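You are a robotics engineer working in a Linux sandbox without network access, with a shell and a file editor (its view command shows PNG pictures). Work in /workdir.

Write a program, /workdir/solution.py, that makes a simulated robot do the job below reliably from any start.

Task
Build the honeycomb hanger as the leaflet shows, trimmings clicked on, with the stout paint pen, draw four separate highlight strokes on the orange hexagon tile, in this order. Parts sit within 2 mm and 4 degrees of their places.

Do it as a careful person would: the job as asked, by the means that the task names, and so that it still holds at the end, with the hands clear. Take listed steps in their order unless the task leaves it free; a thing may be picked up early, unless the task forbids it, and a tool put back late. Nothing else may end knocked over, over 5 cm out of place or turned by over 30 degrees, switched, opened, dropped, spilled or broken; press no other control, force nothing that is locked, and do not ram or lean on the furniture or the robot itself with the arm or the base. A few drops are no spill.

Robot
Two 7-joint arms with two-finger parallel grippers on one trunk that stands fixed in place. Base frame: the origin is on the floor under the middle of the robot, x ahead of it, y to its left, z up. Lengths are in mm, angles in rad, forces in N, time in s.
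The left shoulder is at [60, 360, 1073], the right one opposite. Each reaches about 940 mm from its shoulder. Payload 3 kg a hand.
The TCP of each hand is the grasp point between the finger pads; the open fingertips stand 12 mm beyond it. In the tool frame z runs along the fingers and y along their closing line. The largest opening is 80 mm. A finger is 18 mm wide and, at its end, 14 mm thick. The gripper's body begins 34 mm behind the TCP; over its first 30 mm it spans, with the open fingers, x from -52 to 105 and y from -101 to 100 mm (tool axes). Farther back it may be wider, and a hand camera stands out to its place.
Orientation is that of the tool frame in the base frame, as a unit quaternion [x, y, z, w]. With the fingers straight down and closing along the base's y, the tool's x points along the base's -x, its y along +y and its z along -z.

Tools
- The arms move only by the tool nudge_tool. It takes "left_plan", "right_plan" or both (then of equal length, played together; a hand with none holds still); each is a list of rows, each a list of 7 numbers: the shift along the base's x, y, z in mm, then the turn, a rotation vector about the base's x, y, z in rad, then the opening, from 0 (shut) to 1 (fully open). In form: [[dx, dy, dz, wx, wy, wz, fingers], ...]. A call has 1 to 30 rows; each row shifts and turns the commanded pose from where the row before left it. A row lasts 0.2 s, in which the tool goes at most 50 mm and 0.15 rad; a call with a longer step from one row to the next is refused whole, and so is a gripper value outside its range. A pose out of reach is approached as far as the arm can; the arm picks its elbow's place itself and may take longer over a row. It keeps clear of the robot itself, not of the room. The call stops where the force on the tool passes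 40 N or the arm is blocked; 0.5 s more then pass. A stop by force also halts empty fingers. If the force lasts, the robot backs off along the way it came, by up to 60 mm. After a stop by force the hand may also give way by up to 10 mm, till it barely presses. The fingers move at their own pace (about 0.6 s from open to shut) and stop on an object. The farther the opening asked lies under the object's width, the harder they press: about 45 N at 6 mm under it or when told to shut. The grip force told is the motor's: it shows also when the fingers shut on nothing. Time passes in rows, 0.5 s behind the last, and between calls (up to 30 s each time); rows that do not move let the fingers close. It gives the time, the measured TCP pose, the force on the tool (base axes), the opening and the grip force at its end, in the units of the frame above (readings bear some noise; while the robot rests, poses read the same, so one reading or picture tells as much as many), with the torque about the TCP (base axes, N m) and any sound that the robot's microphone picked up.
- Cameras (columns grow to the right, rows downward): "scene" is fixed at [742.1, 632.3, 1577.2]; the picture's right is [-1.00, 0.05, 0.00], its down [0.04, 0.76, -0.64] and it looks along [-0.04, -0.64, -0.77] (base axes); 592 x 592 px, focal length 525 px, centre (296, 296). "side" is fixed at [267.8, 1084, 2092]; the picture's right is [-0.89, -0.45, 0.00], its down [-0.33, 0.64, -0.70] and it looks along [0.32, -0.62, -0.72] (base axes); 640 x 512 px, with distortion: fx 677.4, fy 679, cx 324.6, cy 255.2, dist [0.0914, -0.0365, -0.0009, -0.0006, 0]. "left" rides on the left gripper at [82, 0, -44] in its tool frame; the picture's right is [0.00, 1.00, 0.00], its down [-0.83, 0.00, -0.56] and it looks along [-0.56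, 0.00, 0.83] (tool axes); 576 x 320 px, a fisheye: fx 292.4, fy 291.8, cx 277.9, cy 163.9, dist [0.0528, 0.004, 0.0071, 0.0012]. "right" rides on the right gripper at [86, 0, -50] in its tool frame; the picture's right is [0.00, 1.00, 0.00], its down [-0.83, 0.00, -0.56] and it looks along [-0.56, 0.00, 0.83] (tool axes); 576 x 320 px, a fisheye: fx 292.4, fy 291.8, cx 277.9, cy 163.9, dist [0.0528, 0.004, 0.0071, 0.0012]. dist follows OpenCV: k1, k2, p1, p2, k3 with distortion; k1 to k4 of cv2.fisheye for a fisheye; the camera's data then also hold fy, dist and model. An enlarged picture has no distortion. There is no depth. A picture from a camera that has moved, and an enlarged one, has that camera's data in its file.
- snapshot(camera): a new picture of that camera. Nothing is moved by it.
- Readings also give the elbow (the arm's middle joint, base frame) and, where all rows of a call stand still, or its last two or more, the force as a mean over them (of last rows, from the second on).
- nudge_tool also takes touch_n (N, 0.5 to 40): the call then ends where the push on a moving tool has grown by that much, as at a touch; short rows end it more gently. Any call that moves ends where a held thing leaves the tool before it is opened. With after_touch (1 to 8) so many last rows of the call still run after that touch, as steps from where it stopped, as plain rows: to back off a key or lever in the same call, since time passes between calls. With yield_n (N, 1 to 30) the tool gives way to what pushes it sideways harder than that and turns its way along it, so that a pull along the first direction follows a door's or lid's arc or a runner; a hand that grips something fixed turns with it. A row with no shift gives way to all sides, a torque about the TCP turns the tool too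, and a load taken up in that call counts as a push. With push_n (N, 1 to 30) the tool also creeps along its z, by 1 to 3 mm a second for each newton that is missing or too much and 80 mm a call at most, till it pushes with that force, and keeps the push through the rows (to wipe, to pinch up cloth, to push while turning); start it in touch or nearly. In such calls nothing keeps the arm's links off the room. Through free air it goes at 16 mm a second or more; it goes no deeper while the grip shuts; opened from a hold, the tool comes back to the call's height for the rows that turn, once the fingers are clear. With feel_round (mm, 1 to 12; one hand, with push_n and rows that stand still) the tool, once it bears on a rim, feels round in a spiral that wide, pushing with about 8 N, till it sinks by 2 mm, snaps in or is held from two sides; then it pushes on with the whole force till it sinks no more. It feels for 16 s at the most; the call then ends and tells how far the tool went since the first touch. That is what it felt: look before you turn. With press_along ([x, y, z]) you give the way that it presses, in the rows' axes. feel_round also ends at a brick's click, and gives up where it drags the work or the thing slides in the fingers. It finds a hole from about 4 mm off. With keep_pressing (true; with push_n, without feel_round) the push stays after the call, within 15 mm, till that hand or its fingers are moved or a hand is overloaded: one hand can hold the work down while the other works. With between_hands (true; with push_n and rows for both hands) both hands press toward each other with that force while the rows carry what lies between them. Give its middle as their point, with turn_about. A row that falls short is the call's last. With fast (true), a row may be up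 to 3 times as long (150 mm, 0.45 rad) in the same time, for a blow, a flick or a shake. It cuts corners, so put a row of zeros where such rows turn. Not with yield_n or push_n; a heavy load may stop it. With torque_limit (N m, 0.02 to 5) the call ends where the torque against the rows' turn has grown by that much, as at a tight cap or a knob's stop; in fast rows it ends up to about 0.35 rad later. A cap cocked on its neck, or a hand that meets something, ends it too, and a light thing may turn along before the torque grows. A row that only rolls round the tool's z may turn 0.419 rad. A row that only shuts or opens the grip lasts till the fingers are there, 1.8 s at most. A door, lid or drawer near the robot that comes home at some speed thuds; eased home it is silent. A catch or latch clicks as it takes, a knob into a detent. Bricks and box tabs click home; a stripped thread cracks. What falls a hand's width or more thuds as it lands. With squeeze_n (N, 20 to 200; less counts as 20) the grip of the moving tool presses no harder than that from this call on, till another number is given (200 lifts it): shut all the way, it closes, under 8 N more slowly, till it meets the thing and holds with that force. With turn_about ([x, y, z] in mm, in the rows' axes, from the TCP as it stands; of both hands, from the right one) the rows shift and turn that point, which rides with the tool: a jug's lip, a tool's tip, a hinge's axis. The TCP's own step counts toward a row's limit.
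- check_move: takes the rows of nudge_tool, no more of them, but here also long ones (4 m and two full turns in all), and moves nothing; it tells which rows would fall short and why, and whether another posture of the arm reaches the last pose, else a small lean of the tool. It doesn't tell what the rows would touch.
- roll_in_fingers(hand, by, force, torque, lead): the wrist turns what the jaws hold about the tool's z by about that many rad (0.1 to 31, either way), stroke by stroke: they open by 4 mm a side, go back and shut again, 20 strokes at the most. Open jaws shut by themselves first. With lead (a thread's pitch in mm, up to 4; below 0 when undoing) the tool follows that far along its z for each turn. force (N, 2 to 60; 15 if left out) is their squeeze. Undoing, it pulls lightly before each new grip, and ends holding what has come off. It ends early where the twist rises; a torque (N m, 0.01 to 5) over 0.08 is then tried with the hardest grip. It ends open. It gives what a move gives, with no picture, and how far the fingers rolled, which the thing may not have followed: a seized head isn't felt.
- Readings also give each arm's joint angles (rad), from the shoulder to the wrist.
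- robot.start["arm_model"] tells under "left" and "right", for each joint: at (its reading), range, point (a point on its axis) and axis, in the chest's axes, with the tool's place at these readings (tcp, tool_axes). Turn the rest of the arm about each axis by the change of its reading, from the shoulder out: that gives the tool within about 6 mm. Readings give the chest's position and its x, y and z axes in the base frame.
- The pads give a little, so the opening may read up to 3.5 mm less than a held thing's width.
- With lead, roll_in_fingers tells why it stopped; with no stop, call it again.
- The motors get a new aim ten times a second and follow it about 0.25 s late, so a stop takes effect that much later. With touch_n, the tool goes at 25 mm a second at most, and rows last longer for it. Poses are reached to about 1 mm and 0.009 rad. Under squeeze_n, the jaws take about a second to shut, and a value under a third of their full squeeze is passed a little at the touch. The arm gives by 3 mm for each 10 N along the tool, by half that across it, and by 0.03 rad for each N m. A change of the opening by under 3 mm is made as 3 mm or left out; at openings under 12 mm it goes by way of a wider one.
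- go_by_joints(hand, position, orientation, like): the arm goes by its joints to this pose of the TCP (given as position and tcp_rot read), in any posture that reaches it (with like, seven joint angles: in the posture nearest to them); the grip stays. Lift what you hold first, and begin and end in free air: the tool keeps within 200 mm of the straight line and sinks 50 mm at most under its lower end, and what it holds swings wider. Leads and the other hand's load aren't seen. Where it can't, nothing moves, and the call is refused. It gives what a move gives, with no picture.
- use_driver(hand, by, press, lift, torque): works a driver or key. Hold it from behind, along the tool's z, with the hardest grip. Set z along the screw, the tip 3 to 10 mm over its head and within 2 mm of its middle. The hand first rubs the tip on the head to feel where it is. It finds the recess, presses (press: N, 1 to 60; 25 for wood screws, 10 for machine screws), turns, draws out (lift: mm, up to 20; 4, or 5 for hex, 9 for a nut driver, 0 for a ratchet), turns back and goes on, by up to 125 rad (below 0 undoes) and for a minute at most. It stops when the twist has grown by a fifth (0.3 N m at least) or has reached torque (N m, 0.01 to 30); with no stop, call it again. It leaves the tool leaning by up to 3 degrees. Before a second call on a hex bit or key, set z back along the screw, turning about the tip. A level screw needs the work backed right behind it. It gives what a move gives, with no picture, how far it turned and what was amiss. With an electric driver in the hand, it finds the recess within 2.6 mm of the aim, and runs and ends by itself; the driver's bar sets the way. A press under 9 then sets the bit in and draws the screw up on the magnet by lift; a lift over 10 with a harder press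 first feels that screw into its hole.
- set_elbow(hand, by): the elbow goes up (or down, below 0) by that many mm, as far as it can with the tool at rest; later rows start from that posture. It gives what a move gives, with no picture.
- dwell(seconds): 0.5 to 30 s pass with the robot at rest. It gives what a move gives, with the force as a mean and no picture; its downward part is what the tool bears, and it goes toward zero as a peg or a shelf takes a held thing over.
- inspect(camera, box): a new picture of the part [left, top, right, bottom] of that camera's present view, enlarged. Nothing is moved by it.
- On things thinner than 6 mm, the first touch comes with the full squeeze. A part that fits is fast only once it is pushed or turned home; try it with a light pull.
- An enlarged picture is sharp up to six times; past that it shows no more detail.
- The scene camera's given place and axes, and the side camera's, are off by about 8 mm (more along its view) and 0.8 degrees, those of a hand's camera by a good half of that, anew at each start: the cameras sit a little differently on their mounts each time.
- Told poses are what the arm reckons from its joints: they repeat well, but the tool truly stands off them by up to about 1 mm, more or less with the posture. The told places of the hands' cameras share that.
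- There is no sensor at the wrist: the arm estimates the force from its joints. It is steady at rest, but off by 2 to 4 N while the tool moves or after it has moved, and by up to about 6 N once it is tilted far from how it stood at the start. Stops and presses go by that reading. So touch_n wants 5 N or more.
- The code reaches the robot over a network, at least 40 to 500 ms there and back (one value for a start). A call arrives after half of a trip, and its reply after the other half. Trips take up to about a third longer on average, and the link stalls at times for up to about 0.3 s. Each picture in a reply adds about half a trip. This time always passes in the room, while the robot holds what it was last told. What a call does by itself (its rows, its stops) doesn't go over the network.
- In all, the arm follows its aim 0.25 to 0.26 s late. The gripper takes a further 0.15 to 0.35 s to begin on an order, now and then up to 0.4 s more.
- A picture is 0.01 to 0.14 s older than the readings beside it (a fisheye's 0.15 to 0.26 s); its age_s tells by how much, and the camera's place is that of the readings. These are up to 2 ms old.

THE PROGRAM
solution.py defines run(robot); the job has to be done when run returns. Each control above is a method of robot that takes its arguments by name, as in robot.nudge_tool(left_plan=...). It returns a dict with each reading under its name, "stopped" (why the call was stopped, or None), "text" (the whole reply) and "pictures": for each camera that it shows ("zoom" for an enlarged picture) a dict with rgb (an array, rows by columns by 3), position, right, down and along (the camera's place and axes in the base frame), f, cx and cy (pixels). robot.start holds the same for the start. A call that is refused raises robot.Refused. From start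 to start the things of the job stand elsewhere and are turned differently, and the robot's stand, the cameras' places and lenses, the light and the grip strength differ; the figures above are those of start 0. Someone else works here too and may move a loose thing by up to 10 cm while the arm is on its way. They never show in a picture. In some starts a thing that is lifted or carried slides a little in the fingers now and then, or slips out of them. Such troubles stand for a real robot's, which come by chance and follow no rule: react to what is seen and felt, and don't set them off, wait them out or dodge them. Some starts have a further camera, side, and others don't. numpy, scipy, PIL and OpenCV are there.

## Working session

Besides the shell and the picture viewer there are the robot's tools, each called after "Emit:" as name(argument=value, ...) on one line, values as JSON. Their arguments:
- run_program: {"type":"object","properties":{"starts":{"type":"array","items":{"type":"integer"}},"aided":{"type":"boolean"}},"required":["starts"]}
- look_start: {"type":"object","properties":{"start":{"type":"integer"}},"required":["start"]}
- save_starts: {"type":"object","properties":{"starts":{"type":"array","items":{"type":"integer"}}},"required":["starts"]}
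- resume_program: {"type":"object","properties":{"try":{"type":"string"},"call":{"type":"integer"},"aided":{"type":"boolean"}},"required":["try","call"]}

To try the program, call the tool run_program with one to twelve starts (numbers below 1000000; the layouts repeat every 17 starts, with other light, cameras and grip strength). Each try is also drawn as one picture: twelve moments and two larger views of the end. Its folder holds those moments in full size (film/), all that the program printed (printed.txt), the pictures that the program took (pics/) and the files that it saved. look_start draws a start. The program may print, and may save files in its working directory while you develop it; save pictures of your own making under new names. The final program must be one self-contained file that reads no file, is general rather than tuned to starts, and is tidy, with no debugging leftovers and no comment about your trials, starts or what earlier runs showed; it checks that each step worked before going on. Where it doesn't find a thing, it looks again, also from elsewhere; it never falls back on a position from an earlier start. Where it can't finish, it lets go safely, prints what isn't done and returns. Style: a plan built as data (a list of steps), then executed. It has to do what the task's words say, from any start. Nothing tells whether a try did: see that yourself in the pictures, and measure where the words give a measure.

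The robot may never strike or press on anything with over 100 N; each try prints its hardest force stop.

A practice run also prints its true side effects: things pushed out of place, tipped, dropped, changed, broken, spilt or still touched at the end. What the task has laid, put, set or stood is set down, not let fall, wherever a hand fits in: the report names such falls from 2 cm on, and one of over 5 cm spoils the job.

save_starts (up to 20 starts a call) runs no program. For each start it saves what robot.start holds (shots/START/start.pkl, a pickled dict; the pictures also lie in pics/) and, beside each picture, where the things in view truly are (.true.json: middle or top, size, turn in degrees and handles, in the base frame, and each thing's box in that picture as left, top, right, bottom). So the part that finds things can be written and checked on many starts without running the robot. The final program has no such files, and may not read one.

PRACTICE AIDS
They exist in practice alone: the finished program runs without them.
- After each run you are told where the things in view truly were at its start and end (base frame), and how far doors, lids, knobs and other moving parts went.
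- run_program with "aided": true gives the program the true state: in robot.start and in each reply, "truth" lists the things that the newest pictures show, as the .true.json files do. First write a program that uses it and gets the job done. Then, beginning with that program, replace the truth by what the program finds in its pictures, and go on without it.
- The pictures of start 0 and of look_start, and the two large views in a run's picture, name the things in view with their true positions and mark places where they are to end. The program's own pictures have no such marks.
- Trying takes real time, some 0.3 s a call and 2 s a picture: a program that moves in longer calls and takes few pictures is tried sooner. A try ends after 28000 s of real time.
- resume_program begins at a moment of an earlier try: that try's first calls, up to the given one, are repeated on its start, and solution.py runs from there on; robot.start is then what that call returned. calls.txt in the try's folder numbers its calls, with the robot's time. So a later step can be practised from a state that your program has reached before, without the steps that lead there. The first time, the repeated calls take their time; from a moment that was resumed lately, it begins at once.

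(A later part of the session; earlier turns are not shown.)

```bash
cd /workdir && cat dev/p5_bench.py
```

```text
# --------------------------------------------------------------------------- the table and what is on it

ROOM = 2.5                      # the least distance that a finger or a load keeps from a thing
COSY, EASY, FARTHEST = 0.78, 0.88, 0.965    # the strain allowed where there is a choice, for fine work, and at all
LEAFLET_LEAN = 0.6


class Bench:
    """What is known of the table: its height and outline, the leaflet, and the poses of the things."""

    def __init__(self, height):
        self.height = height
        self.outline = self.sides = self.leaflet = None
        self.at, self.mounted = {}, set()
        self.shunned = []
        self.tabulated = None

    def lay_out(self, charts):
        """Takes the table's outline and the leaflet's lower edge from the charts."""
        bare = np.vstack([chart.points[::3, ::3][chart.bare[::3, ::3]] for chart in charts])[:, :2]
        rows = np.unique(bare[:, 0] // 20, return_inverse=True)[1]
        self.sides = [np.median(end(bare[:, 1], rows, np.arange(rows.max() + 1))) for end in (ndimage.minimum, ndimage.maximum)]
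        self.outline = ConvexHull(bare[(bare[:, 1] > self.sides[0]) & (bare[:, 1] < self.sides[1])]).equations
        paper = np.vstack([chart.points[chart.paper] for chart in charts])
        if len(paper) < 500:
            raise Trouble("the leaflet is not in view")
        y, column = np.unique(paper[:, 1] // 6 * 6 + 3, return_inverse=True)
        x = ndimage.minimum(paper[:, 0], column, np.arange(len(y)))
        lines = [(slope, offset) for slope in np.arange(-0.6, 0.61, 0.02) for offset in (x - slope * y)[::3]]
        slope, offset = max(lines, key=lambda line: np.sum(abs(x - line[0] * y - line[1]) < 5))
        foot = y[abs(x - slope * y - offset) < 9]
        middle = (foot.min() + foot.max()) / 2
        self.leaflet = (pose(offset + slope * middle, middle, self.height, -np.arctan(slope)),
                        np.ptp(foot) / 2 * np.hypot(1, slope))

    def askew(self, name, T=None):
        """Whether a thing lies tipped or on top of others, as after a fall."""
        T = self.at[name] if T is None else T
        if name == "pen":
            return lean_of(T) > 10 * DEG
        return name not in self.mounted and (lean_of(T) > 5 * DEG or name in SEATS and T[2, 3] > self.height + 6)

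    def group(self, name):
        """The thing and all that moves with it."""
        riders = {"frame": self.mounted, "stand": {"pen"}}.get(name, set())
        return {name} | {rider for rider in riders if rider in self.at and not self.askew(rider)}

    def put(self, name, T):
        if name == "frame":
            self.at.update({part: T @ SEATS[part] for part in self.mounted})
        if name == "stand" and name in self.at and "pen" in self.group(name):
            self.at["pen"] = T @ inv(self.at["stand"]) @ self.at["pen"]
        self.at[name], self.tabulated = T, None

    def fasten(self, name):
        self.mounted = self.mounted | {name}
        self.put(name, self.seat(name))

    def forget(self, *names):
        self.at, self.tabulated = {name: T for name, T in self.at.items() if name not in names}, None

    def supposing(self, name, T):
        other = copy.copy(self)
        other.at = dict(self.at)
        other.put(name, T)
        return other

    def seat(self, name):
        return self.at["frame"] @ SEATS[name]

    def footprint(self, name):
        """A thing with its riders as (x, y, lowest z, radius)."""
        return np.vstack([KINDS[n].discs(self.at[n])[:, :4] for n in self.group(name)])

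    def covered(self):
        """The discs (x, y, radius) of the table on which things stand."""
        return np.vstack([self.footprint(name) for name in self.at] + [np.zeros((0, 4))])[:, [0, 1, 3]]

    def on_table(self, balls):
        return np.all(balls[:, :2] @ self.outline[:, :2].T + self.outline[:, 2] + balls[:, 3:] < 0)

    def distances(self, balls, skip=()):
        """How far the balls keep from each thing that reaches up to them, from the leaflet and the room."""
        if self.tabulated is None:
            self.tabulated = {name: KINDS[name].discs(T) for name, T in self.at.items()}
        found = {}
        for name, discs in self.tabulated.items():
            low = balls[balls[:, 2] < discs[:, 4].max() + 1]
            if name not in skip and len(low):
                apart = cdist(low[:, :2], discs[:, :2]) - low[:, 3:] - discs[:, 3]
                found[name] = np.where(low[:, 2:3] < discs[:, 4] + 1, apart, np.inf).min()
        foot, half_width = self.leaflet
        behind, along, above = apply(inv(foot), balls[:, :3]).T
        found["leaflet"] = np.min(np.maximum(LEAFLET_LEAN * above - behind, abs(along) - half_width) - balls[:, 3]) - 8
        inside = np.minimum(balls[:, 1] - self.sides[0], self.sides[1] - balls[:, 1]) - balls[:, 3] + 35
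        found["room"] = np.min(inside[above < 280], initial=np.inf)
        if balls[:, 2].min() < self.height - 3:
            found["table"] = 0.0
        return found

    def in_the_way(self, balls, skip=(), room=ROOM):
        return {name for name, distance in self.distances(balls, skip).items() if distance < room}


class Hold(NamedTuple):
    """A grip that a hand can take, with what it costs and what is in its way."""

    cost: float
    hand: Hand
    grip: Grip
    stance: np.ndarray
    blockers: set


class Move(NamedTuple):
    """A thing is to be taken like this and shifted to the goal, lifted by that much."""

    name: str
    hold: Hold
    goal: np.ndarray
    lift: float


class Planner:
    """Chooses hands, grips, places and ways for the things as they stand on a bench."""

    TILTS = {"frame": (0, 12, 20), "stand": (0, 15, 30, 42), "pen": (0, 15, 30, 42), "part": (0, 12, 20, -12, -22, -30, -37, -44)}

    def __init__(self, hands, bench):
        self.hands, self.bench = hands, bench

    def supposing(self, name, T):
        return Planner(self.hands, self.bench.supposing(name, T))

    def holds(self, name, choice, T=None, strain=FARTHEST):
        """The grips of that choice that a hand reaches, the best first."""
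        T, holds = self.bench.at[name] if T is None else T, []
        for hand, grip in itertools.product(self.hands, choice):
            stance = hand.wound(grip.stance(T))
            if hand.strain(stance) < strain:
                apart = self.bench.distances(hand.balls(stance, grip.gap()), self.bench.group(name))
                failures = sum(norm((stance - failed) * [1, 1, 1, 40, 40]) < 12 for failed in self.bench.shunned)
                cost = (300 * max(0, hand.strain(stance) - 0.7) + 8 * abs(hand.wrist_turn(stance))
                        + 3 * max(0, 15 - min(apart.values())) + 90 * abs(grip.tilt - grip.pitch(T))
                        + 100 * grip.rough + 150 * failures)
                holds.append(Hold(cost, hand, grip, stance, {n for n in apart if apart[n] < ROOM}))
        return sorted(holds, key=lambda hold: hold.cost)

    def handles(self, name):
        kind, tilts = KINDS[name], self.TILTS.get(name, self.TILTS["part"])
        choice = frame_handles(self.bench.mounted) if name == "frame" else kind.handles
        if self.bench.askew(name):
            rises = [(grip, abs(grip.across(self.bench.at[name])[2])) for grip in kind.pinches]
            choice = [grip for grip, rise in rises if rise < 0.3 and grip.tips + rise * grip.width / 2 < kind.height - 3.5]
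            tilts = self.TILTS["part"]
        return self.holds(name, [grip._replace(tilt=tilt * DEG) for grip in choice for tilt in tilts])

    def placings(self, name):
        return [hold for hold in self.holds(name, KINDS[name].grips, self.bench.seat(name), EASY) if not hold.blockers]

    def mounting(self, name, strain=0.94):
        """The best pair of holds to take a part and put it on its seat in one go, or None."""
        period, placings = KINDS[name].period, [] if self.bench.askew(name) else self.placings(name)
        pairs = [(pick, place) for pick in self.holds(name, KINDS[name].grips, strain=strain) if not pick.blockers
                 for place in placings if place.hand is pick.hand
                 and (not period or abs(wrap(pick.grip.heading - place.grip.heading, period)) < 0.01)]
        return min(pairs, key=lambda p: p[0].cost + p[1].cost + 12 * abs(p[0].stance[3] - p[1].stance[3]), default=None)

    def sweep(self, hand, stances, gap, load=None):
        """The balls of the hand and those of its load (name, pose in the hand) along a way; None if out of reach."""
        way = [stances[0], *between(stances, 14, 0.14)]
        if max(hand.strain(stance) for stance in way) > FARTHEST + 0.01:
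            return None
        carried = [self.bench.supposing(load[0], tool_pose(s) @ load[1]).footprint(load[0]) for s in way] if load else []
        return np.vstack([hand.balls(stance, gap) for stance in way]), np.vstack(carried + [np.zeros((0, 4))])

    def route(self, hand, start, goal, heights, gap, load=None):
        """Stances from start to goal: up to one of the heights, across, if need be by a detour, and down.

        A load stays over the table and goes round other things rather than over them.
        """
        start, goal = hand.wound(start), hand.wound(goal)
        vias = [(start[:2] + goal[:2]) / 2, *box(range(480, 840, 30), hand.sign * np.arange(-180, 520, 35), [0])[:, :2]]
        radius, things = KINDS[load[0]].radius if load else 0, self.bench.covered()

        def toll(a, b):
            over = (cdist(np.linspace(a, b, 25), things[:, :2]) - things[:, 2]).min(1) < radius + 8 if load else 0
            return norm(b - a) * (1 + 6 * np.mean(over))

        vias = [via for via in vias if not load or self.bench.on_table(np.r_[via, 0, radius + 25][None])]
        vias.sort(key=lambda via: toll(start[:2], via) + toll(via, goal[:2]))
        for height, via in itertools.product(heights, vias[:40:1 if load else 2] + vias[40:200:8]):
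            up, over = (np.r_[s[:2], max(height, s[2]), s[3:]] for s in (start, goal))
            share = (norm(via - up[:2]) + 1) / (norm(via - up[:2]) + norm(via - over[:2]) + 2)
            way = [up, hand.wound(np.r_[via, (up + share * (over - up))[2:]]), over]
            swept = self.sweep(hand, way, gap, load)
            if swept and not self.bench.in_the_way(np.vstack(swept)):
                return way + [goal]
        raise Trouble("no free way for the hand")

    def shifting(self, name, hold, goal, lift):
        """What is in the way of a straight shift of a thing, and the balls that it sweeps."""
        ends = [hold.stance, hold.hand.wound(hold.grip.landing(self.bench.at[name], goal))]
        stances = [raised(end, max(ends[0][2], ends[1][2]) + lift - end[2]) for end in ends]
        swept = self.sweep(hold.hand, stances, hold.grip.gap(), (name, inv(tool_pose(hold.stance)) @ self.bench.at[name]))
        if not swept or not self.bench.on_table(swept[1] * [1, 1, 1, 0.5]):
            return {"reach"}, None
        swept = np.vstack([swept[0], swept[1] + [0, 0, 0, 4], *(hold.hand.balls(end, hold.grip.gap()) for end in ends)])
        return self.bench.in_the_way(swept, self.bench.group(name)), swept

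    def goals(self, name, xs, ys, turns, per_turn):
        """Poses at rest on a grid, each with how far the thing would have to go."""
        T, at_rest = self.bench.at[name], PEN_LYING if name == "pen" else np.eye(4)
        here = KINDS[name].middle(T)[:2]
        return sorted(((norm(here - (x, y)) + per_turn * abs(turn), pose(x, y, self.bench.height, yaw_of(T) + turn) @ at_rest)
                       for x, y, turn in box(xs, ys, np.array(turns) * DEG)), key=lambda goal: goal[0])

    def shift_to(self, name, goals, suits=lambda goal: True):
        """A move that takes a thing to the first of these goals that is free and suits, or None."""
        T, askew = self.bench.at[name], self.bench.askew(name)
        holds = [hold for hold in self.handles(name) if not hold.blockers]
        for goal in goals if holds else ():
            there = self.bench.supposing(name, goal)
            footprint = there.footprint(name)
            if there.in_the_way(footprint, there.group(name), 18) or not there.on_table(footprint + [0, 0, 0, 15]):
                continue
            able = [hold for hold in holds[:60] if hold.hand.strain(hold.grip.landing(T, goal)) < FARTHEST][:8]
            if able and suits(goal):
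                for lift, hold in itertools.product((32, 48) if askew else (0, 30), able):
                    barred = lift and not askew and (hold.grip.rough or name == "stand")
                    if not (barred or self.shifting(name, hold, goal, lift)[0]):
                        return Move(name, hold, goal, lift)
        return None

    def handy(self, name):
        """Whether a hand can take a thing firmly and with ease."""
        if self.bench.askew(name):
            return name == "pen" and bool(self.standing_up(COSY))
        return any(not hold.blockers for hold in self.holds(name, KINDS[name].grips, strain=COSY))

    def shift_aside(self, name, balls=None, frame=None, ready=True):
        """A move that takes a thing clear of the balls, to where it is handy or even ready for mounting."""
        final = self if frame is None else self.supposing("frame", frame)

        def suits(goal):
            there = final.supposing(name, goal)
            if balls is not None and there.bench.in_the_way(balls, room=15) & there.bench.group(name):
                return False
            return there.mounting(name, COSY) is not None if ready and name in SEATS else there.handy(name)

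        goals = [T for _, T in self.goals(name, range(560, 860, 25), range(-500, 501, 25), (0, -45, 45, -90, 90), 50)]
        if name == "stand":
            # Dragged by its pen, the stand turns till a corner leads; along its diagonals it keeps its turn.
            T = self.bench.at[name]
            goals = [T @ pose(*far * unit((corner + aside) * DEG))
                     for far in range(40, 300, 20) for aside in (0, -12, 12) for corner in range(45, 360, 90)]
        near = [T for T in goals if any(norm(T[:2, 3] - hand.shoulder[:2]) < 780 for hand in self.hands)]
        return self.shift_to(name, near[:900], suits)

    def way_for(self, name):
        """The next move towards getting a part mounted that can't be mounted from where it lies."""
        move = self.shift_aside(name) or (None if self.handy(name) else self.shift_aside(name, ready=False))
        loose = set(self.bench.at) - self.bench.group("frame") - {name}
        blocked = [(hold.cost + 200 * len(movers) + 200 * ("stand" in movers), hold, movers)
                   for hold in self.handles(name) if hold.blockers and hold.blockers <= loose
                   for movers in [sorted({"stand" if n == "pen" else n for n in hold.blockers})]]
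        for _, hold, movers in sorted(blocked, key=lambda entry: entry[0])[:4]:
            if move is None:
                inward = np.r_[70 * unit(hold.hand.bearing(hold.stance)), 0, 0, 0]
                balls = np.vstack([hold.hand.balls(hold.stance - share * inward, hold.grip.gap()) for share in (0, 1, 2)])
                move = self.shift_aside(movers[0], balls) or self.shift_aside(movers[0], balls, ready=False)
        return move

    def standing_up(self, strain=EASY):
        """Pairs of a hold on the fallen pen and the stance in which it then stands in its stand, the best first."""
        foot, pairs = self.bench.at["stand"] @ pose(z=PEN_FOOT), []
        for hold in self.handles("pen"):
            hand, tilt = hold.hand, hold.grip.tilt - hold.grip.pitch(self.bench.at["pen"])
            if hold.grip.tips == PEN_TIPS and not hold.blockers and -71 * DEG < tilt < 54 * DEG and hand.strain(hold.stance) < strain:
                held = inv(tool_pose(hold.stance)) @ self.bench.at["pen"]
                for yaw in np.arange(0, 360, 20) * DEG:
                    stance = hand.wound(stance_of(foot @ pose(yaw=yaw) @ inv(held)))
                    if hand.strain(stance) < strain and not self.bench.in_the_way(hand.balls(stance, hold.grip.gap()), {"pen"}):
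                        astray = abs(wrap(stance[3] - hand.bearing(stance) - np.pi * (tilt < 0)))
                        pairs.append((hold.cost + 60 * astray, hold, stance))
        return [pair[1:] for pair in sorted(pairs, key=lambda pair: pair[0])]

    def drawing(self):
        """The best pair of holds to take the pen and to draw with it on the orange tile, or None."""
        picks = {(hold.hand, hold.grip.tilt): hold for hold in self.handles("pen")[::-1] if not hold.blockers}
        choice = [Grip(side * 90 * DEG, 2 * PEN_RADIUS, PEN_TIPS, tilt=tilt * DEG)
                  for side in (1, -1) for tilt in self.TILTS["pen"]]
        pairs = [(picks[hold.hand, hold.grip.tilt], hold)
                 for hold in self.holds("pen", choice, self.bench.seat("orange") @ pose(0, -8, TILE_HEIGHT), 0.92)
                 if (hold.hand, hold.grip.tilt) in picks and not hold.blockers]
        return min(pairs, key=lambda pair: pair[0].cost + pair[1].cost, default=None)

    def workable(self):
        """Whether all the work that is left can be done with the frame where it is."""
        left = set(SEATS) - self.bench.mounted
        return all(self.placings(name) for name in left) and self.drawing() is not None

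    def frame_move(self):
        """The next move towards a frame that the hands can work on; None if they can."""
        bench, loose = self.bench, set(SEATS) - self.bench.mounted

        def handovers(F):
            count = 0
            for name in loose:
                away = [(norm((F @ SEATS[name])[:2, 3] - hand.shoulder[:2]), norm(bench.at[name][:2, 3] - hand.shoulder[:2]))
                        for hand in self.hands]
                count += min((1 * (part > 785) + 1 * (part > 880) for seat, part in away if seat < 768), default=99)
            return count

        goals = self.goals("frame", range(620, 800, 15), range(-160, 161, 20), (0, -12, 12, -25, 25, -50, 50, -75, 75), 200)
        goals = sorted(((cost + 40 + 120 * handovers(F), F) for cost, F in goals), key=lambda goal: goal[0])
        best = (120 * handovers(bench.at["frame"]) if self.workable() else 3000, None)
        holds = [hold for hold in self.handles("frame") if hold.blockers <= loose]
        for cost, F in goals:
            if cost >= best[0]:
                break
            there = self.supposing("frame", F)
            footprint = there.bench.footprint("frame")
            crowding = there.bench.in_the_way(footprint, bench.group("frame"), 14)
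            if cost + 170 * len(crowding) >= best[0] or not crowding <= loose or not bench.on_table(footprint):
                continue
            there.bench.forget(*crowding)
            for hold in holds[:10] if there.workable() else ():
                blockers, swept = self.shifting("frame", hold, F, 0)
                total = cost + 0.3 * hold.cost + 170 * len(blockers | crowding)
                if blockers <= loose and total < best[0]:
                    best = (total, Move("frame", hold, F, 0), sorted(blockers | crowding), np.vstack([swept, footprint]))
        if best[0] >= 3000:
            raise Trouble("there is no place for the frame that the hands reach")
        if best[1] is None or not best[2]:
            return best[1]
        moves = (self.shift_aside(name, best[3], best[1].goal, ready) for ready in (True, False) for name in best[2])
        move = next((move for move in moves if move), None)
        if move is None:
            raise Trouble("the frame's way can't be cleared")
        return move
```

```bash
cd /workdir && cat dev/p6_scout.py dev/dbg.py
```

```text
# --------------------------------------------------------------------------- getting about and finding things

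TABLE_GUESS = 740.0
HOVER, TRAVEL, OVERVIEW = 65.0, 175.0, 350.0    # heights above a grip, and two above the table
CONVINCING = 0.6                                # the share of a thing's edges that a sighting needs
# Places (x, y, heading) from which the left hand views the table; the right hand's are mirrored.
LOOKOUTS = [(620, 150, 0), (620, 430, 0)]
MORE_LOOKOUTS = [(560, 290, 0), (700, 420, -50), (700, 60, 40), (720, 260, 0), (640, 60, -60), (640, 400, 50)]


class Scout:
    """Moves the empty hands about, and keeps the bench up to date with what their cameras see."""

    def __init__(self, robot):
        self.robot = robot
        self.hands = [Hand(robot, side) for side in ("left", "right")]
        self.bench = Bench(TABLE_GUESS)
        self.planner = Planner(self.hands, self.bench)
        self.load = None
        self.fallen = set()     # the things that may have tipped over

    # ----- getting about

    def follow(self, hand, *stances, **how):
        """Goes through the stances; a miss in free air is made up for once."""
        if not (hand.move(*stances, **how) or not hand.stopped and hand.move(stances[-1], **how)):
            raise Trouble(f"the {hand.side} hand did not get there ({hand.stopped or 'out of reach'})")

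    def way(self, hand, goal, gap):
        """Stances that lead an empty hand to the goal over the tops of all things."""
        top = self.bench.height + TRAVEL
        if self.bench.leaflet is None:
            return [np.r_[hand.stance[:2], max(top, hand.stance[2]), hand.stance[3:]], goal]
        return self.planner.route(hand, hand.stance, goal, [top, top + 80], gap)

    def park(self, hand):
        spot = np.array([450, hand.sign * 400, self.bench.height + 310, 0, 0])
        if norm(hand.stance[:3] - spot[:3]) > 20:
            self.follow(hand, *self.way(hand, spot, hand.gap))

    def travel(self, hand, goal, gap):
        for other in self.hands:
            if other is not hand:
                self.park(other)
        way = self.way(hand, goal, max(gap, hand.gap))
        if norm(way[0][:3] - hand.stance[:3]) > 1:
            self.follow(hand, way[0])
        self.follow(hand, *way[1:], gap=None if self.load else gap, rest=3)

    # ----- seeing

    def calibrate(self, hand):
        """Finds how the camera truly sits on the hand from where it sees the open fingers."""
        view = hand.look(apply(hand.tool, box([-15, 15], [-65, 65], [-20, 20])))
        view.hiders = []
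        pads = Shape(lines=apply(inv(hand.mount), pad_edges(hand.gap)), step=0.5)
        found = Sighting(view.camera)
        for shift, turn in ((14, 0.001), (3, 0.005)):
            found = locate(view, pads, [found.pose], np.repeat([8, turn], 3), (shift,) * 3)
        if found.quality < CONVINCING:
            raise Trouble(f"the {hand.side} camera does not show the fingers")
        hand.correction = inv(found.pose) @ view.camera
        hand.calibrated = True

    def picture(self, hand, name, guess, shift, turn=0.0):
        """A picture that holds a thing within that shift and turn of a guess."""
        kind = KINDS[name]
        hull = apply(guess, kind.hull if turn < 0.6 else lathe([(kind.radius, 0), (kind.radius, kind.height)]))
        return hand.look(np.vstack([hull + step for step in box([-shift, shift], [-shift, shift], [0])]))

    def fit(self, hand, name, guess, shift, turn, doubt=(1.5, 0.012), view=None):
        """Looks for a thing within that shift and turn of a guess; doubt is that of its height and of its lean."""
        kind = KINDS[name]
        turn = min(turn, kind.period / 2)
        view = view or self.picture(hand, name, guess, shift, turn)
        near = {**self.bench.at, **({self.load.name: self.load.pose()} if self.load else {})}
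        others = [(KINDS[other].shape, T) for other, T in near.items()
                  if other != name and norm(T[:2, 3] - guess[:2, 3]) < 220]
        doubts = np.array([shift, shift, doubt[0], doubt[1], doubt[1], 0.1 if kind.period else 0.001])
        shape = self.load.shape() if self.load and self.load.name == name else kind.shape
        return locate(view, shape, [guess], doubts, (shift, shift, doubt[0] * (doubt[0] > 2)), turn, others)

    def note(self, name, found, least=CONVINCING):
        """Takes a sighting as the thing's pose if it is good enough, and tells whether it is."""
        upright = lean_of(found.pose) < 5 * DEG
        if found.quality < least or not (upright or KINDS[name].tumbles):
            return False
        self.bench.put(name, levelled(found.pose) if upright and name != "pen" else found.pose)
        if name == "frame":
            self.bench.height = found.pose[2, 3]
        return True

    def sight(self, hand, name, shift, turn, guess=None, view=None):
        """Notes where a thing is; tells whether it was seen near the guess."""
        guess = self.bench.at[name] if guess is None else guess
        doubt = (8, 0.15) if self.bench.askew(name, guess) else (1.5, 0.04 if name == "pen" else 0.012)
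        return self.note(name, self.fit(hand, name, guess, shift, turn, doubt, view))

    def sight_fallen(self, hand, name, point):
        """Looks for a thing in any attitude where the table's point is seen."""
        kind, eye = KINDS[name], (hand.tool @ hand.mount)[:3, 3]
        middle = point + (eye - point) * 15 / (eye[2] - point[2])
        span = max(kind.radius, kind.height / 2) + 22
        view = hand.look(middle + ring(span, 0))
        guesses = [pose(*middle) @ attitude @ pose(z=-kind.height / 2) for attitude in kind.tumbles]
        doubt = np.array([15, 15, 15, 0.2, 0.2, 0.2 if kind.period else 0.001])
        found = locate(view, kind.shape, guesses, doubt, (18, 18, 0), kind.period / 2, tries=24)
        return self.note(name, found, 0.7)

    def overlook(self, hand, lookout):
        x, y, heading = lookout
        stance = np.array([x, hand.sign * y, self.bench.height + OVERVIEW, hand.sign * heading * DEG, 0])
        self.travel(hand, stance, FULL_GAP)
        if not hand.calibrated:
            self.calibrate(hand)
        return Chart(hand.look(), self.bench.height)

    def pick_out(self, hand, chart, names):
        """Notes those of the named things that the chart shows and a closer look bears out."""
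        for name in [name for name in MARKS if name in names and name != "pen"]:
            point, score = chart.spot(name, self.bench.covered())
            kind, guess = KINDS[name], pose(*point)
            whole = chart.view.shows(apply(guess, ring(0.7 * kind.radius, 0))).all()
            if score > 0.4 and whole and self.sight(hand, name, 12 + 0.3 * kind.radius, np.pi, guess):
                if name == "stand" and "pen" not in self.bench.at and not self.load:
                    if not self.sight(hand, "pen", 8, 0, self.bench.at[name] @ pose(z=PEN_FOOT)):
                        self.bench.forget(name)

    def pick_out_fallen(self, hand, chart, name, near):
        """Tries the likeliest places at which the chart shows the colours of a thing that fell."""
        tried = [(*T[:2, 3], 0.7 * KINDS[other].radius) for other, T in self.bench.at.items() if other in PEGS]
        for _ in range(3):
            point, score = chart.spot(name, tried, near)
            if score < 0.1 or self.sight_fallen(hand, name, point):
                return
            tried.append((*point[:2], 25))

    def survey(self):
        charts = []
        for hand, lookout in itertools.product(self.hands, LOOKOUTS):
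            charts.append(self.overlook(hand, lookout))
            self.pick_out(hand, charts[-1], set(KINDS) - set(self.bench.at))
        self.bench.lay_out(charts)
        self.search(set(KINDS) - {"pen"} - set(self.bench.at))

    def search(self, names):
        """Looks from one place after another till the named things are found again."""
        last = {name: KINDS[name].middle(self.bench.at[name]) for name in names if name in self.bench.at}
        self.bench.forget(*(rider for name in names for rider in self.bench.group(name)))
        for lookouts in (LOOKOUTS, MORE_LOOKOUTS):
            places = [(hand, lookout) for hand in ([self.load.hand] if self.load else self.hands) for lookout in lookouts]
            places.sort(key=lambda p: min((abs(at[1] - p[0].sign * p[1][1]) for at in last.values()), default=0))
            for hand, lookout in places:
                missing = set(names) - set(self.bench.at)
                if missing:
                    chart = self.overlook(hand, lookout)
                    self.pick_out(hand, chart, missing - self.fallen)
                    for name in missing & self.fallen:
                        self.pick_out_fallen(hand, chart, name, last.get(name, hand.tool[:3, 3]))
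        missing = set(names) - set(self.bench.at)
        if missing:
            raise Trouble("not found: " + ", ".join(KINDS[name].title for name in sorted(missing)))


import pickle as _pk, sys as _sys, time as _time
np.set_printoptions(precision=2, suppress=True, linewidth=160)
_LOG = []
_NAMES={'honeycomb frame':'frame','teal hexagon tile':'teal','orange hexagon tile':'orange','white hexagon tile':'white','red bead':'bead','small sunflower':'sunflower','gingham bow':'bow','resin bee':'bee','stout paint pen':'pen','pen stand':'stand'}
_TRUTH = {}
_N = [0, 0.0]
def _truth(reply):
    for t in reply.get('truth') or ():
        if t['name'] in _NAMES:
            k=_NAMES[t['name']]; T=pose(t['centre'][0],t['centre'][1],t['foot_top_z'][0],t['yaw']*DEG)
            if k=='frame': T=T@pose(0,-19.3)
            if k=='bow': T=T@pose(0,11.7)
            _TRUTH[k]=(T,_N[0],t)
def _who(n=2, count=3):
    f=_sys._getframe(n); out=[]
    while f and len(out)<count:
        if f.f_code.co_name not in ('follow','move','play','rest','look','_look','_logged_look','call','_logged_fit','fit','<genexpr>'): out.append(f.f_code.co_name)
        f=f.f_back
    return '<'.join(out)
_TAPE=[]; _QUIET=[False]; _print=print
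_OUT=[]
def print(*a,**k):
    line=' '.join(map(str,a)); _OUT.append(line)
    if not _QUIET[0] and not line.startswith(('#','   ','painted')) and not line.endswith('fast True seated True'): _print(f'@{_N[0]}',line[:170])
def _pack(rep): return {**rep,'pictures':{c:{**p,'rgb':cv2.imencode('.png',p['rgb'])[1]} for c,p in rep.get('pictures',{}).items()}}
def _unpack(rep): return {**rep,'pictures':{c:{**p,'rgb':cv2.imdecode(p['rgb'],1)} for c,p in rep['pictures'].items()}}
class _Spy:
    def __init__(self, robot):
        self.r=robot; self.start=robot.start; self.Refused=robot.Refused; self.old=[]
        if robot.start['t']>0:
            run_,n=open('/workdir/dev/resume.txt').read().split()
            tape=_pk.load(open(f'/workdir/runs/{run_}/tape.pkl','rb')); self.start=_unpack(tape[0][2]); self.old=tape[1:int(n)+1]
            assert abs(self.old[-1][2].get('t',robot.start['t'])-robot.start['t'])<1.5,(self.old[-1][2].get('t'),robot.start['t'])
        _TAPE.append(('start',{},_pack(self.start)))
    def __getattr__(self, name):
        fn=getattr(self.r,name)
        def call(**k):
            if self.old:
                nm,k0,rep=self.old.pop(0); rep=_unpack(rep); _QUIET[0]=len(self.old)>1
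                if nm!=name or repr(k0)[:60]!=repr(k)[:60]: _print('DIVERGED',_N[0]+1,nm,name)
            else: _QUIET[0]=False; rep=fn(**k)
            _TAPE.append((name,k,_pack(rep))); _N[0]+=1; _N[1]=rep.get('t',_N[1]); _truth(rep)
            if name=='nudge_tool':
                side='left' if 'left_plan' in k else 'right'; rows=np.array(k[side+'_plan'])
                T=np.eye(4); T[:3,:3]=Rotation.from_quat(rep[side+'_tcp_rot']).as_matrix(); T[:3,3]=rep[side+'_position']; st=stance_of(T)
                extra=[l for l in rep['text'].split('\n') if not l.startswith(('left_','right_','t:','chest','truth','left joints','right joints','stopped'))]
                print(f"#{_N[0]} t{_N[1]:.0f} {_who(1)} {side[0]} {len(rows)}r", {a:b for a,b in k.items() if 'plan' not in a} or '', '->', np.round(st[:3],1), np.round(st[3:]/DEG,1), 'gap',rep[side+'_finger_gap'],int(rep[side+'_grip_force']),'F',np.array(rep[side+'_force']), (rep['stopped'] or '').split('hand): ')[-1][:60].replace('the force on the tool changed by as much as was asked; the c','TOUCH'), ' '.join(extra)[:200])
            return rep
        return call
_look = Hand.look
def _logged_look(self, *a, **k):
    v = _look(self, *a, **k)
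    _LOG.append(dict(hand=self.side, f=v.f, centre=v.centre, camera=v.camera, gap=self.gap, tool=v.tool, mount=self.mount, correction=self.correction.copy(), tag=_who(1), call=_N[0]))
    return v
Hand.look = _logged_look
_fit = Scout.fit
def _logged_fit(self, hand, name, guess, *a, **k):
    t0=_time.process_time(); g=_fit(self, hand, name, guess, *a, **k); e=_LOG[-1]
    e.update(name=name, guess=guess, args=a[:3], pose=g.pose, quality=g.quality, at=dict(self.bench.at))
    err=''
    if name in _TRUTH and _TRUTH[name][1]==_N[0]:
        T=_TRUTH[name][0]; e['truth']=T; P=KINDS[name].period; R=pose(yaw=-stance_of(hand.tool)[3])[:3,:3]
        err=f"err(fwd,left,up) {R@(g.pose[:3,3]-T[:3,3])} {wrap(yaw_of(g.pose)-yaw_of(T),P)/DEG if P else 0:.1f}"
    print(f"#{_N[0]} L{len(_LOG)-1} {_who(1)} {hand.side[0]} {name} q{g.quality:.2f} n{g.count}", np.round(g.pose[:3,3],1), f"yaw{yaw_of(g.pose)/DEG:.1f} lean{lean_of(g.pose)/DEG:.1f} d{norm(g.pose[:3,3]-guess[:3,3]):.1f}", err, f"{_time.process_time()-t0:.1f}s")
    return g
Scout.fit = _logged_fit
_app = Job.approach
def _approach(self, hand, stance):
    _app(self, hand, stance); print('   approach miss', hand.tool[:3,3]-stance[:3], (stance_of(hand.tool)[3:]-hand.wound(stance)[3:]+np.pi)%(2*np.pi)/DEG-180, 'held', self.load.held[:3,3] if self.load else '')
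Job.approach = _approach
_run = run
def run(robot):
    try: _run(_Spy(robot))
    finally:
        open('debug.txt','w').write('\n'.join(_OUT)+'\n')
        _pk.dump(_LOG, open('log.pkl', 'wb')); _pk.dump(_TAPE, open('tape.pkl', 'wb'))
```

```bash
cd /workdir && cat dev/p7_job.py
```

```text
# --------------------------------------------------------------------------- the work

LIFTS = (42.0, 62.0, 92.0, 150.0)   # heights above the table at which a load may be carried, the lowest first
# The strokes run along the orange tile's x; they lie at these y.
STROKES, STROKE_LENGTH = (4.0, -4.0, -12.0, -20.0), 25.0
NIB_DEPTHS = (1.6, 2.4, 3.2, 3.2)   # how far past its touch the pen is aimed; the arm's give turns that into a push


class Load:
    """A thing in a hand: its pose in the tool's axes, and the stance in which it was taken."""

    def __init__(self, name, hold, T):
        self.name, self.hand, self.grip, self.origin = name, hold.hand, hold.grip, hold.hand.stance
        self.held, self.gap = inv(self.hand.tool) @ T, self.hand.gap

    def pose(self):
        return self.hand.tool @ self.held

    def shape(self):
        return bow_shape(min(1, (self.hand.gap + 1) / 16)) if self.name == "bow" else KINDS[self.name].shape

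    def gone(self):
        return self.hand.gap < 0.5 * self.gap

    def stance_for(self, T):
        """The stance that brings the thing to this place, upright as far as the hand can make it."""
        stance = self.hand.wound(stance_of(T @ inv(self.held)))
        stance[:3] += T[:3, 3] - (tool_pose(stance) @ self.held)[:3, 3]
        return stance


class Job(Scout):
    """The actions that the plan is made of."""

    def __init__(self, robot):
        super().__init__(robot)
        self.lost = set()
        self.stand_home = None

    # ----- taking and shifting

    def take(self, name, hold):
        """Grips a thing, looking at it on the way.  Tells whether it still was where the hold was meant for."""
        hand, grip, planned = hold.hand, hold.grip, self.bench.at[name]
        self.travel(hand, raised(hold.stance, HOVER), grip.gap())
        for height, shift in ((HOVER, 14), (0, 5)):
            if not self.sight(hand, name, shift, 0.25):
                self.search({"stand" if name == "pen" else name})
                return False
            if norm(self.bench.at[name][:2, 3] - planned[:2, 3]) > 10:
                return False
            stance = hand.wound(grip.stance(self.bench.at[name]))
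            stance[2] += max(0, self.bench.height - 0.5 - self.bench.at[name][2, 3])
            if height:
                self.follow(hand, raised(stance, 30))
            if height or norm(stance[:2] - hand.tool[:2, 3]) > 1.5 or abs(stance[3] - hand.stance[3]) > 2 * DEG:
                self.follow(hand, stance, step=4, rest=3, touch_n=10)
        hand.grip(0)
        if not (6 if grip.rough or name == "bow" else grip.width - 3.5) < hand.gap < grip.width + 2:
            self.let_go(hand, grip.gap())
            raise Trouble(f"the fingers did not close on the {KINDS[name].title}")
        return True

    def let_go(self, hand, gap):
        hand.grip(gap)
        self.load = None
        self.follow(hand, raised(hand.stance, 10), raised(hand.stance, HOVER), step=15, rest=3)

    def shift(self, move):
        """Slides a thing over the table, or lifts it a little on the way, and sees where it ends."""
        name, hand, grip = move.name, move.hold.hand, move.hold.grip
        if not self.take(name, move.hold):
            return
        if name == "stand" and self.stand_home is None:
            self.stand_home = self.bench.at[name]
        load = Load(name, move.hold, self.bench.at[name])
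        goal = grip.stance(move.goal)
        goal[2] = load.origin[2]
        if not hand.move(raised(hand.stance, move.lift + 0.5), raised(goal, move.lift + 0.5), step=15):
            goal = np.r_[hand.stance[:2], goal[2], hand.stance[3:]]
        if not load.gone():
            hand.move(goal, step=4, rest=2)
        self.bench.put(name, pose(*load.pose()[:2, 3], self.bench.height, yaw_of(load.pose())))
        self.lost.add(name)
        self.let_go(hand, grip.gap())
        if not self.sight(hand, name, 25 if grip.rough else 12, np.pi if grip.rough or name == "stand" else 0.3):
            self.search({name})
        self.lost.discard(name)

    def bring_frame(self):
        for _ in range(10):
            move = self.planner.frame_move()
            if move is None:
                return
            self.shift(move)
            if move.name == "frame" and norm(self.bench.at["frame"][:2, 3] - move.goal[:2, 3]) < 10:
                return
        raise Trouble("the frame could not be brought within reach")

    def fetch(self, name):
        """Takes a part so that it can be mounted, first shifting what it takes.  Gives the stance for placing it."""
        for _ in range(10):
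            if not self.planner.placings(name):
                self.bring_frame()
            pair = self.planner.mounting(name)
            if pair is None:
                move = self.planner.way_for(name)
                if move is None:
                    break
                self.shift(move)
            elif self.take(name, pair[0]):
                self.take_up(name, pair[0])
                return pair[1].stance
        raise Trouble(f"the {KINDS[name].title} could not be taken")

    def take_up(self, name, hold):
        self.load = Load(name, hold, self.bench.at[name])
        self.bench.forget(name)
        self.measure_load()

    def check_load(self):
        if self.load.gone():
            raise Trouble(f"the {KINDS[self.load.name].title} slipped out of the fingers")

    def measure_load(self):
        """Finds how the load sits in the fingers, where it may have slid."""
        self.check_load()
        load = self.load
        view = self.picture(load.hand, load.name, load.pose(), 6)
        found = self.fit(load.hand, load.name, load.pose(), 4, 0.15, (0.7, 0.02), view)
        if found.quality < 0.78:
            loose = self.fit(load.hand, load.name, load.pose(), 8, 0.3, (8, 0.15), view)
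            found = max(found, loose, key=lambda sighting: sighting.quality)
        if found.quality < CONVINCING:
            raise Trouble(f"the {KINDS[load.name].title} does not sit right in the fingers")
        load.held = inv(load.hand.tool) @ found.pose

    def carry(self, goal):
        load, hand = self.load, self.load.hand
        ground = hand.stance[2] - load.pose()[2, 3] + self.bench.height
        way = self.planner.route(hand, hand.stance, goal, ground + np.array(LIFTS), load.gap, (load.name, load.held))
        self.follow(hand, *way, step=20, rest=3)

    def approach(self, hand, stance):
        """Comes down on a stance in stages, each of which makes up for the miss of the one before."""
        for height, step in ((6, 2.5), (3, 1.5), (0, 1.5)):
            self.follow(hand, raised(stance, height), step=step, rest=2)

    def lower(self, hand, stance, force, step=1.2):
        """Goes down towards a stance till it meets that force.  Gives how far above the stance it stays."""
        hand.move(raised(stance, -3 - 0.7 * force), step=step, touch_n=force)
        if self.load:
            self.check_load()
        return hand.tool[2, 3] - stance[2]

    # ----- mounting

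    def sight_frame(self, hand, name):
        """Looks at the frame round a part's seat."""
        view = hand.look(apply(self.bench.seat(name), ring(75, 0)))
        if not (self.sight(hand, "frame", 5, 0.05, view=view) or self.sight(hand, "frame", 25, 0.3)):
            self.lost.add("frame")
            raise Trouble("the frame is not where it was")

    def line_up(self):
        """Looks at the load and the frame.  Gives the stance that puts the load on its seat."""
        load = self.load
        self.measure_load()
        self.sight_frame(load.hand, load.name)
        seat, period = self.bench.seat(load.name), KINDS[load.name].period
        turn = wrap(yaw_of(seat) - yaw_of(load.pose()), period) if period else 0
        return load.stance_for(pose(*seat[:3, 3], yaw_of(load.pose()) + turn))

    def thread(self):
        """Slips the load over its peg and down to its seat.  Gives the stance of the seat."""
        load, hand = self.load, self.load.hand
        peg = PEG_TOP - SEATS[load.name][2, 3]
        for offset in [(0, 0), (0, 0), (1, 0), (-1, 0), (0, 1), (0, -1)]:
            goal = self.line_up()
            goal[:2] += apply(pose(yaw=goal[3]), [*offset, 0])[:2]
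            self.approach(hand, raised(goal, peg + 2.5))
            if self.lower(hand, goal, 8) < (2 if load.name in POCKETS else 3.2):
                return goal
            self.follow(hand, raised(hand.stance, goal[2] + peg + 11 - hand.stance[2]), step=5, rest=3)
        raise Trouble(f"the {KINDS[load.name].title} does not go onto its peg")

    def press_home(self, hand, name):
        """Presses on the top of a trimming with the shut fingers.  Tells whether it clicked."""
        top = self.bench.seat(name) @ pose(z=KINDS[name].height + FINGERTIP)
        stance = np.r_[top[:3, 3], hand.stance[3], 0]
        self.follow(hand, raised(stance, 20), gap=0, rest=5)
        self.follow(hand, raised(stance, 5), step=5)
        self.lower(hand, stance, 32, step=0.8)
        clicked = bool(hand.heard)
        self.follow(hand, raised(stance, 20), step=5)
        self.follow(hand, raised(stance, HOVER), gap=40, rest=4)
        return clicked

    def seated(self, hand, name):
        """Looks whether a part sits on its seat."""
        self.sight_frame(hand, name)
        seat = self.bench.seat(name)
        found = self.fit(hand, name, seat, 4, 0.15, (2, 0.03))
        miss, period = inv(seat) @ found.pose, KINDS[name].period
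        return (found.quality > CONVINCING and norm(miss[:2, 3]) < 2 and abs(miss[2, 3]) < 3 and lean_of(miss) < 4 * DEG
                and (not period or abs(wrap(yaw_of(miss), period)) < 3.5 * DEG))

    def mount(self, name):
        placing = self.fetch(name)
        hand, gap = self.load.hand, self.load.grip.gap()
        self.carry(raised(placing, PEG_TOP + 11 - SEATS[name][2, 3]))
        goal = self.thread()
        fast = name in POCKETS or bool(hand.heard)
        if not fast:
            self.lower(hand, goal, 15, step=0.6)
            fast = bool(hand.heard)
        self.bench.fasten(name)
        self.let_go(hand, gap)
        if not fast:
            self.sight_frame(hand, name)
            fast = self.press_home(hand, name)
        print(name, "fast", fast, "seated", self.seated(hand, name))

    # ----- drawing

    def fetch_pen(self):
        """Takes the pen out of its stand and carries it to the orange tile."""
        for _ in range(6):
            pair = self.planner.drawing()
            if pair is None:
                self.bring_frame()
            elif self.take("pen", pair[0]):
                hand = pair[0].hand
                self.take_up("pen", pair[0])
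                self.follow(hand, raised(hand.stance, STAND_HEIGHT + 8 - PEN_FOOT), step=10)
                self.carry(raised(pair[1].stance, 24))
                self.view_tile()
                return
        raise Trouble("the pen could not be taken")

    def nib_stance(self, x, y):
        """The stance that brings the nib to a point of the orange tile's face."""
        point = apply(self.bench.at["orange"], [x, y, TILE_HEIGHT])
        return self.load.stance_for(pose(*point, yaw_of(self.load.pose())))

    def view_tile(self):
        """Holds the pen where it hides none of the strokes, and looks at it and at the orange tile."""
        hand = self.load.hand
        stance = raised(self.nib_stance(0, 8 if unit(hand.stance[3]) @ self.bench.at["orange"][:2, 1] > 0 else -24), 24)
        self.follow(hand, np.r_[hand.stance[:2], stance[2], hand.stance[3:]], stance, step=10, rest=3)
        self.measure_load()
        self.sight_frame(hand, "orange")
        view = self.picture(hand, "orange", self.bench.at["orange"], 4)
        found = self.fit(hand, "orange", self.bench.at["orange"], 4, 0.1, view=view)
        if found.quality < CONVINCING:
            raise Trouble("the orange tile is not seen on its seat")
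        self.bench.put("orange", levelled(found.pose))
        return view

    def painted(self, view, y):
        """The share of a stroke's length along which the tile shows white."""
        strip = box(np.linspace(-0.38, 0.38, 40) * STROKE_LENGTH, y + np.linspace(-2.5, 2.5, 21), [TILE_HEIGHT])
        rgb = view.sample(view.rgb, view.pixels(apply(self.bench.at["orange"], strip).reshape(40, 21, 3)))
        return np.mean(np.any(rgb[..., 2] > 0.55 * rgb[..., 0], axis=1))

    def draw(self, y):
        if self.load is None:
            self.fetch_pen()
        hand = self.load.hand
        for depth in NIB_DEPTHS:
            start, end = (self.nib_stance(side * STROKE_LENGTH / 2, y) for side in (-1, 1))
            self.follow(hand, np.r_[start[:2], hand.stance[2:]], raised(start, 12), step=10)
            self.approach(hand, raised(start, 3))
            touch = self.lower(hand, start, 5, step=0.6)
            if abs(touch) > 2.5:
                self.view_tile()
                continue
            hand.move(raised(start, touch - depth), raised(start, touch - depth), raised(end, touch - depth),
                      raised(end, touch - depth), raised(end, touch + 8), step=1.5)
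            self.check_load()
            share = self.painted(self.view_tile(), y)
            print("painted", y, share, "touch", touch)
            if share > 0.8:
                return
        raise Trouble("the pen leaves no stroke")

    def return_pen(self):
        if self.load is None:
            return
        load, hand = self.load, self.load.hand
        clear = STAND_HEIGHT + 2 - PEN_FOOT
        for _ in range(5):
            foot = apply(self.bench.at["stand"], [0, 0, PEN_FOOT])
            self.carry(raised(load.origin + np.r_[foot - (tool_pose(load.origin) @ load.held)[:3, 3], 0, 0], clear + 8))
            self.measure_load()
            if not self.sight(hand, "stand", 14, 0.25):
                self.search({"stand"})
                continue
            goal = load.stance_for(pose(*apply(self.bench.at["stand"], [0, 0, PEN_FOOT]), yaw_of(load.pose())))
            self.approach(hand, raised(goal, clear))
            if self.lower(hand, goal, 8, step=2) < 5:
                self.bench.put("pen", load.pose())
                self.let_go(hand, load.grip.gap())
                if self.sight(hand, "pen", 5, 0):
                    return
                self.lost.add("stand")
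                raise Trouble("the pen is not seen in its stand")
            self.follow(hand, raised(goal, clear + 8), step=5, rest=3)
        raise Trouble("the pen does not go into its stand")

    def restore_stand(self):
        """Slides the pen's stand back to where it stood, if it had to make way."""
        home = self.stand_home
        for _ in range(4):
            if home is None or norm(self.bench.at["stand"][:2, 3] - home[:2, 3]) < 20:
                return
            goals = [pose(x, y) @ home for x, y, _ in sorted(box(range(-15, 16, 15), range(-15, 16, 15), [0]), key=norm)]
            move = self.planner.shift_to("stand", goals)
            if move is None:
                break
            self.shift(move)
        raise Trouble("the pen stand could not be put back")

    # ----- troubles

    def set_down(self):
        """Puts the load back where it came from."""
        load, hand = self.load, self.load.hand
        if load.name == "pen":
            return self.return_pen()
        self.carry(raised(load.origin, 15))
        self.lower(hand, load.origin, 8, step=2)
        self.bench.put(load.name, levelled(load.pose()))
        self.lost.add(load.name)
        self.let_go(hand, load.grip.gap())

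    def clear_hands(self):
        """Leaves both hands empty and well above the table."""
        if self.load and self.load.gone():
            self.bench.put(self.load.name, levelled(self.load.pose()))
            self.lost.add(self.load.name)
            self.load = None
        elif self.load:
            self.set_down()
        for hand in self.hands:
            if hand.stance[2] < self.bench.height + TRAVEL - 5:
                self.follow(hand, raised(hand.stance, self.bench.height + TRAVEL - hand.stance[2]), step=15)

    def attempt(self, step):
        """Does a step.  After a trouble it clears the hands, finds again what may have moved, and tries anew."""
        for tried in range(TRIES):
            try:
                if tried:
                    self.clear_hands()
                    self.search(self.lost)
                    self.lost = set()
                step.action(self, *step.arguments)
                return True
            except (Trouble, self.robot.Refused) as trouble:
                print(f"{step.text}: {trouble}")
        return False

    def withdraw(self):
        self.clear_hands()
        for hand in self.hands:
            self.park(hand)


# --------------------------------------------------------------------------- the plan

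class Step(NamedTuple):
    text: str
    action: Callable
    arguments: tuple = ()


TRIES = 5
PLAN = [
    Step("take the hands out of the view", Job.withdraw),
    Step("find the parts", Job.survey),
    Step("bring the frame within reach", Job.bring_frame),
    *(Step(f"lay the {KINDS[name].title} into the frame", Job.mount, (name,)) for name in ("orange", "white", "teal")),
    *(Step(f"click the {KINDS[name].title} on", Job.mount, (name,)) for name in ("bead", "sunflower", "bee", "bow")),
    *(Step(f"draw stroke {k}", Job.draw, (y,)) for k, y in enumerate(STROKES, 1)),
    Step("put the pen back", Job.return_pen),
    Step("put the pen stand back", Job.restore_stand),
]
LEAVE = Step("let go and clear the hands", Job.withdraw)


def run(robot):
    job = Job(robot)
    left = list(itertools.dropwhile(job.attempt, PLAN))
    if not job.attempt(LEAVE):
        left.append(LEAVE)
    print("not done: " + "; ".join(step.text for step in left) if left else "done")
```

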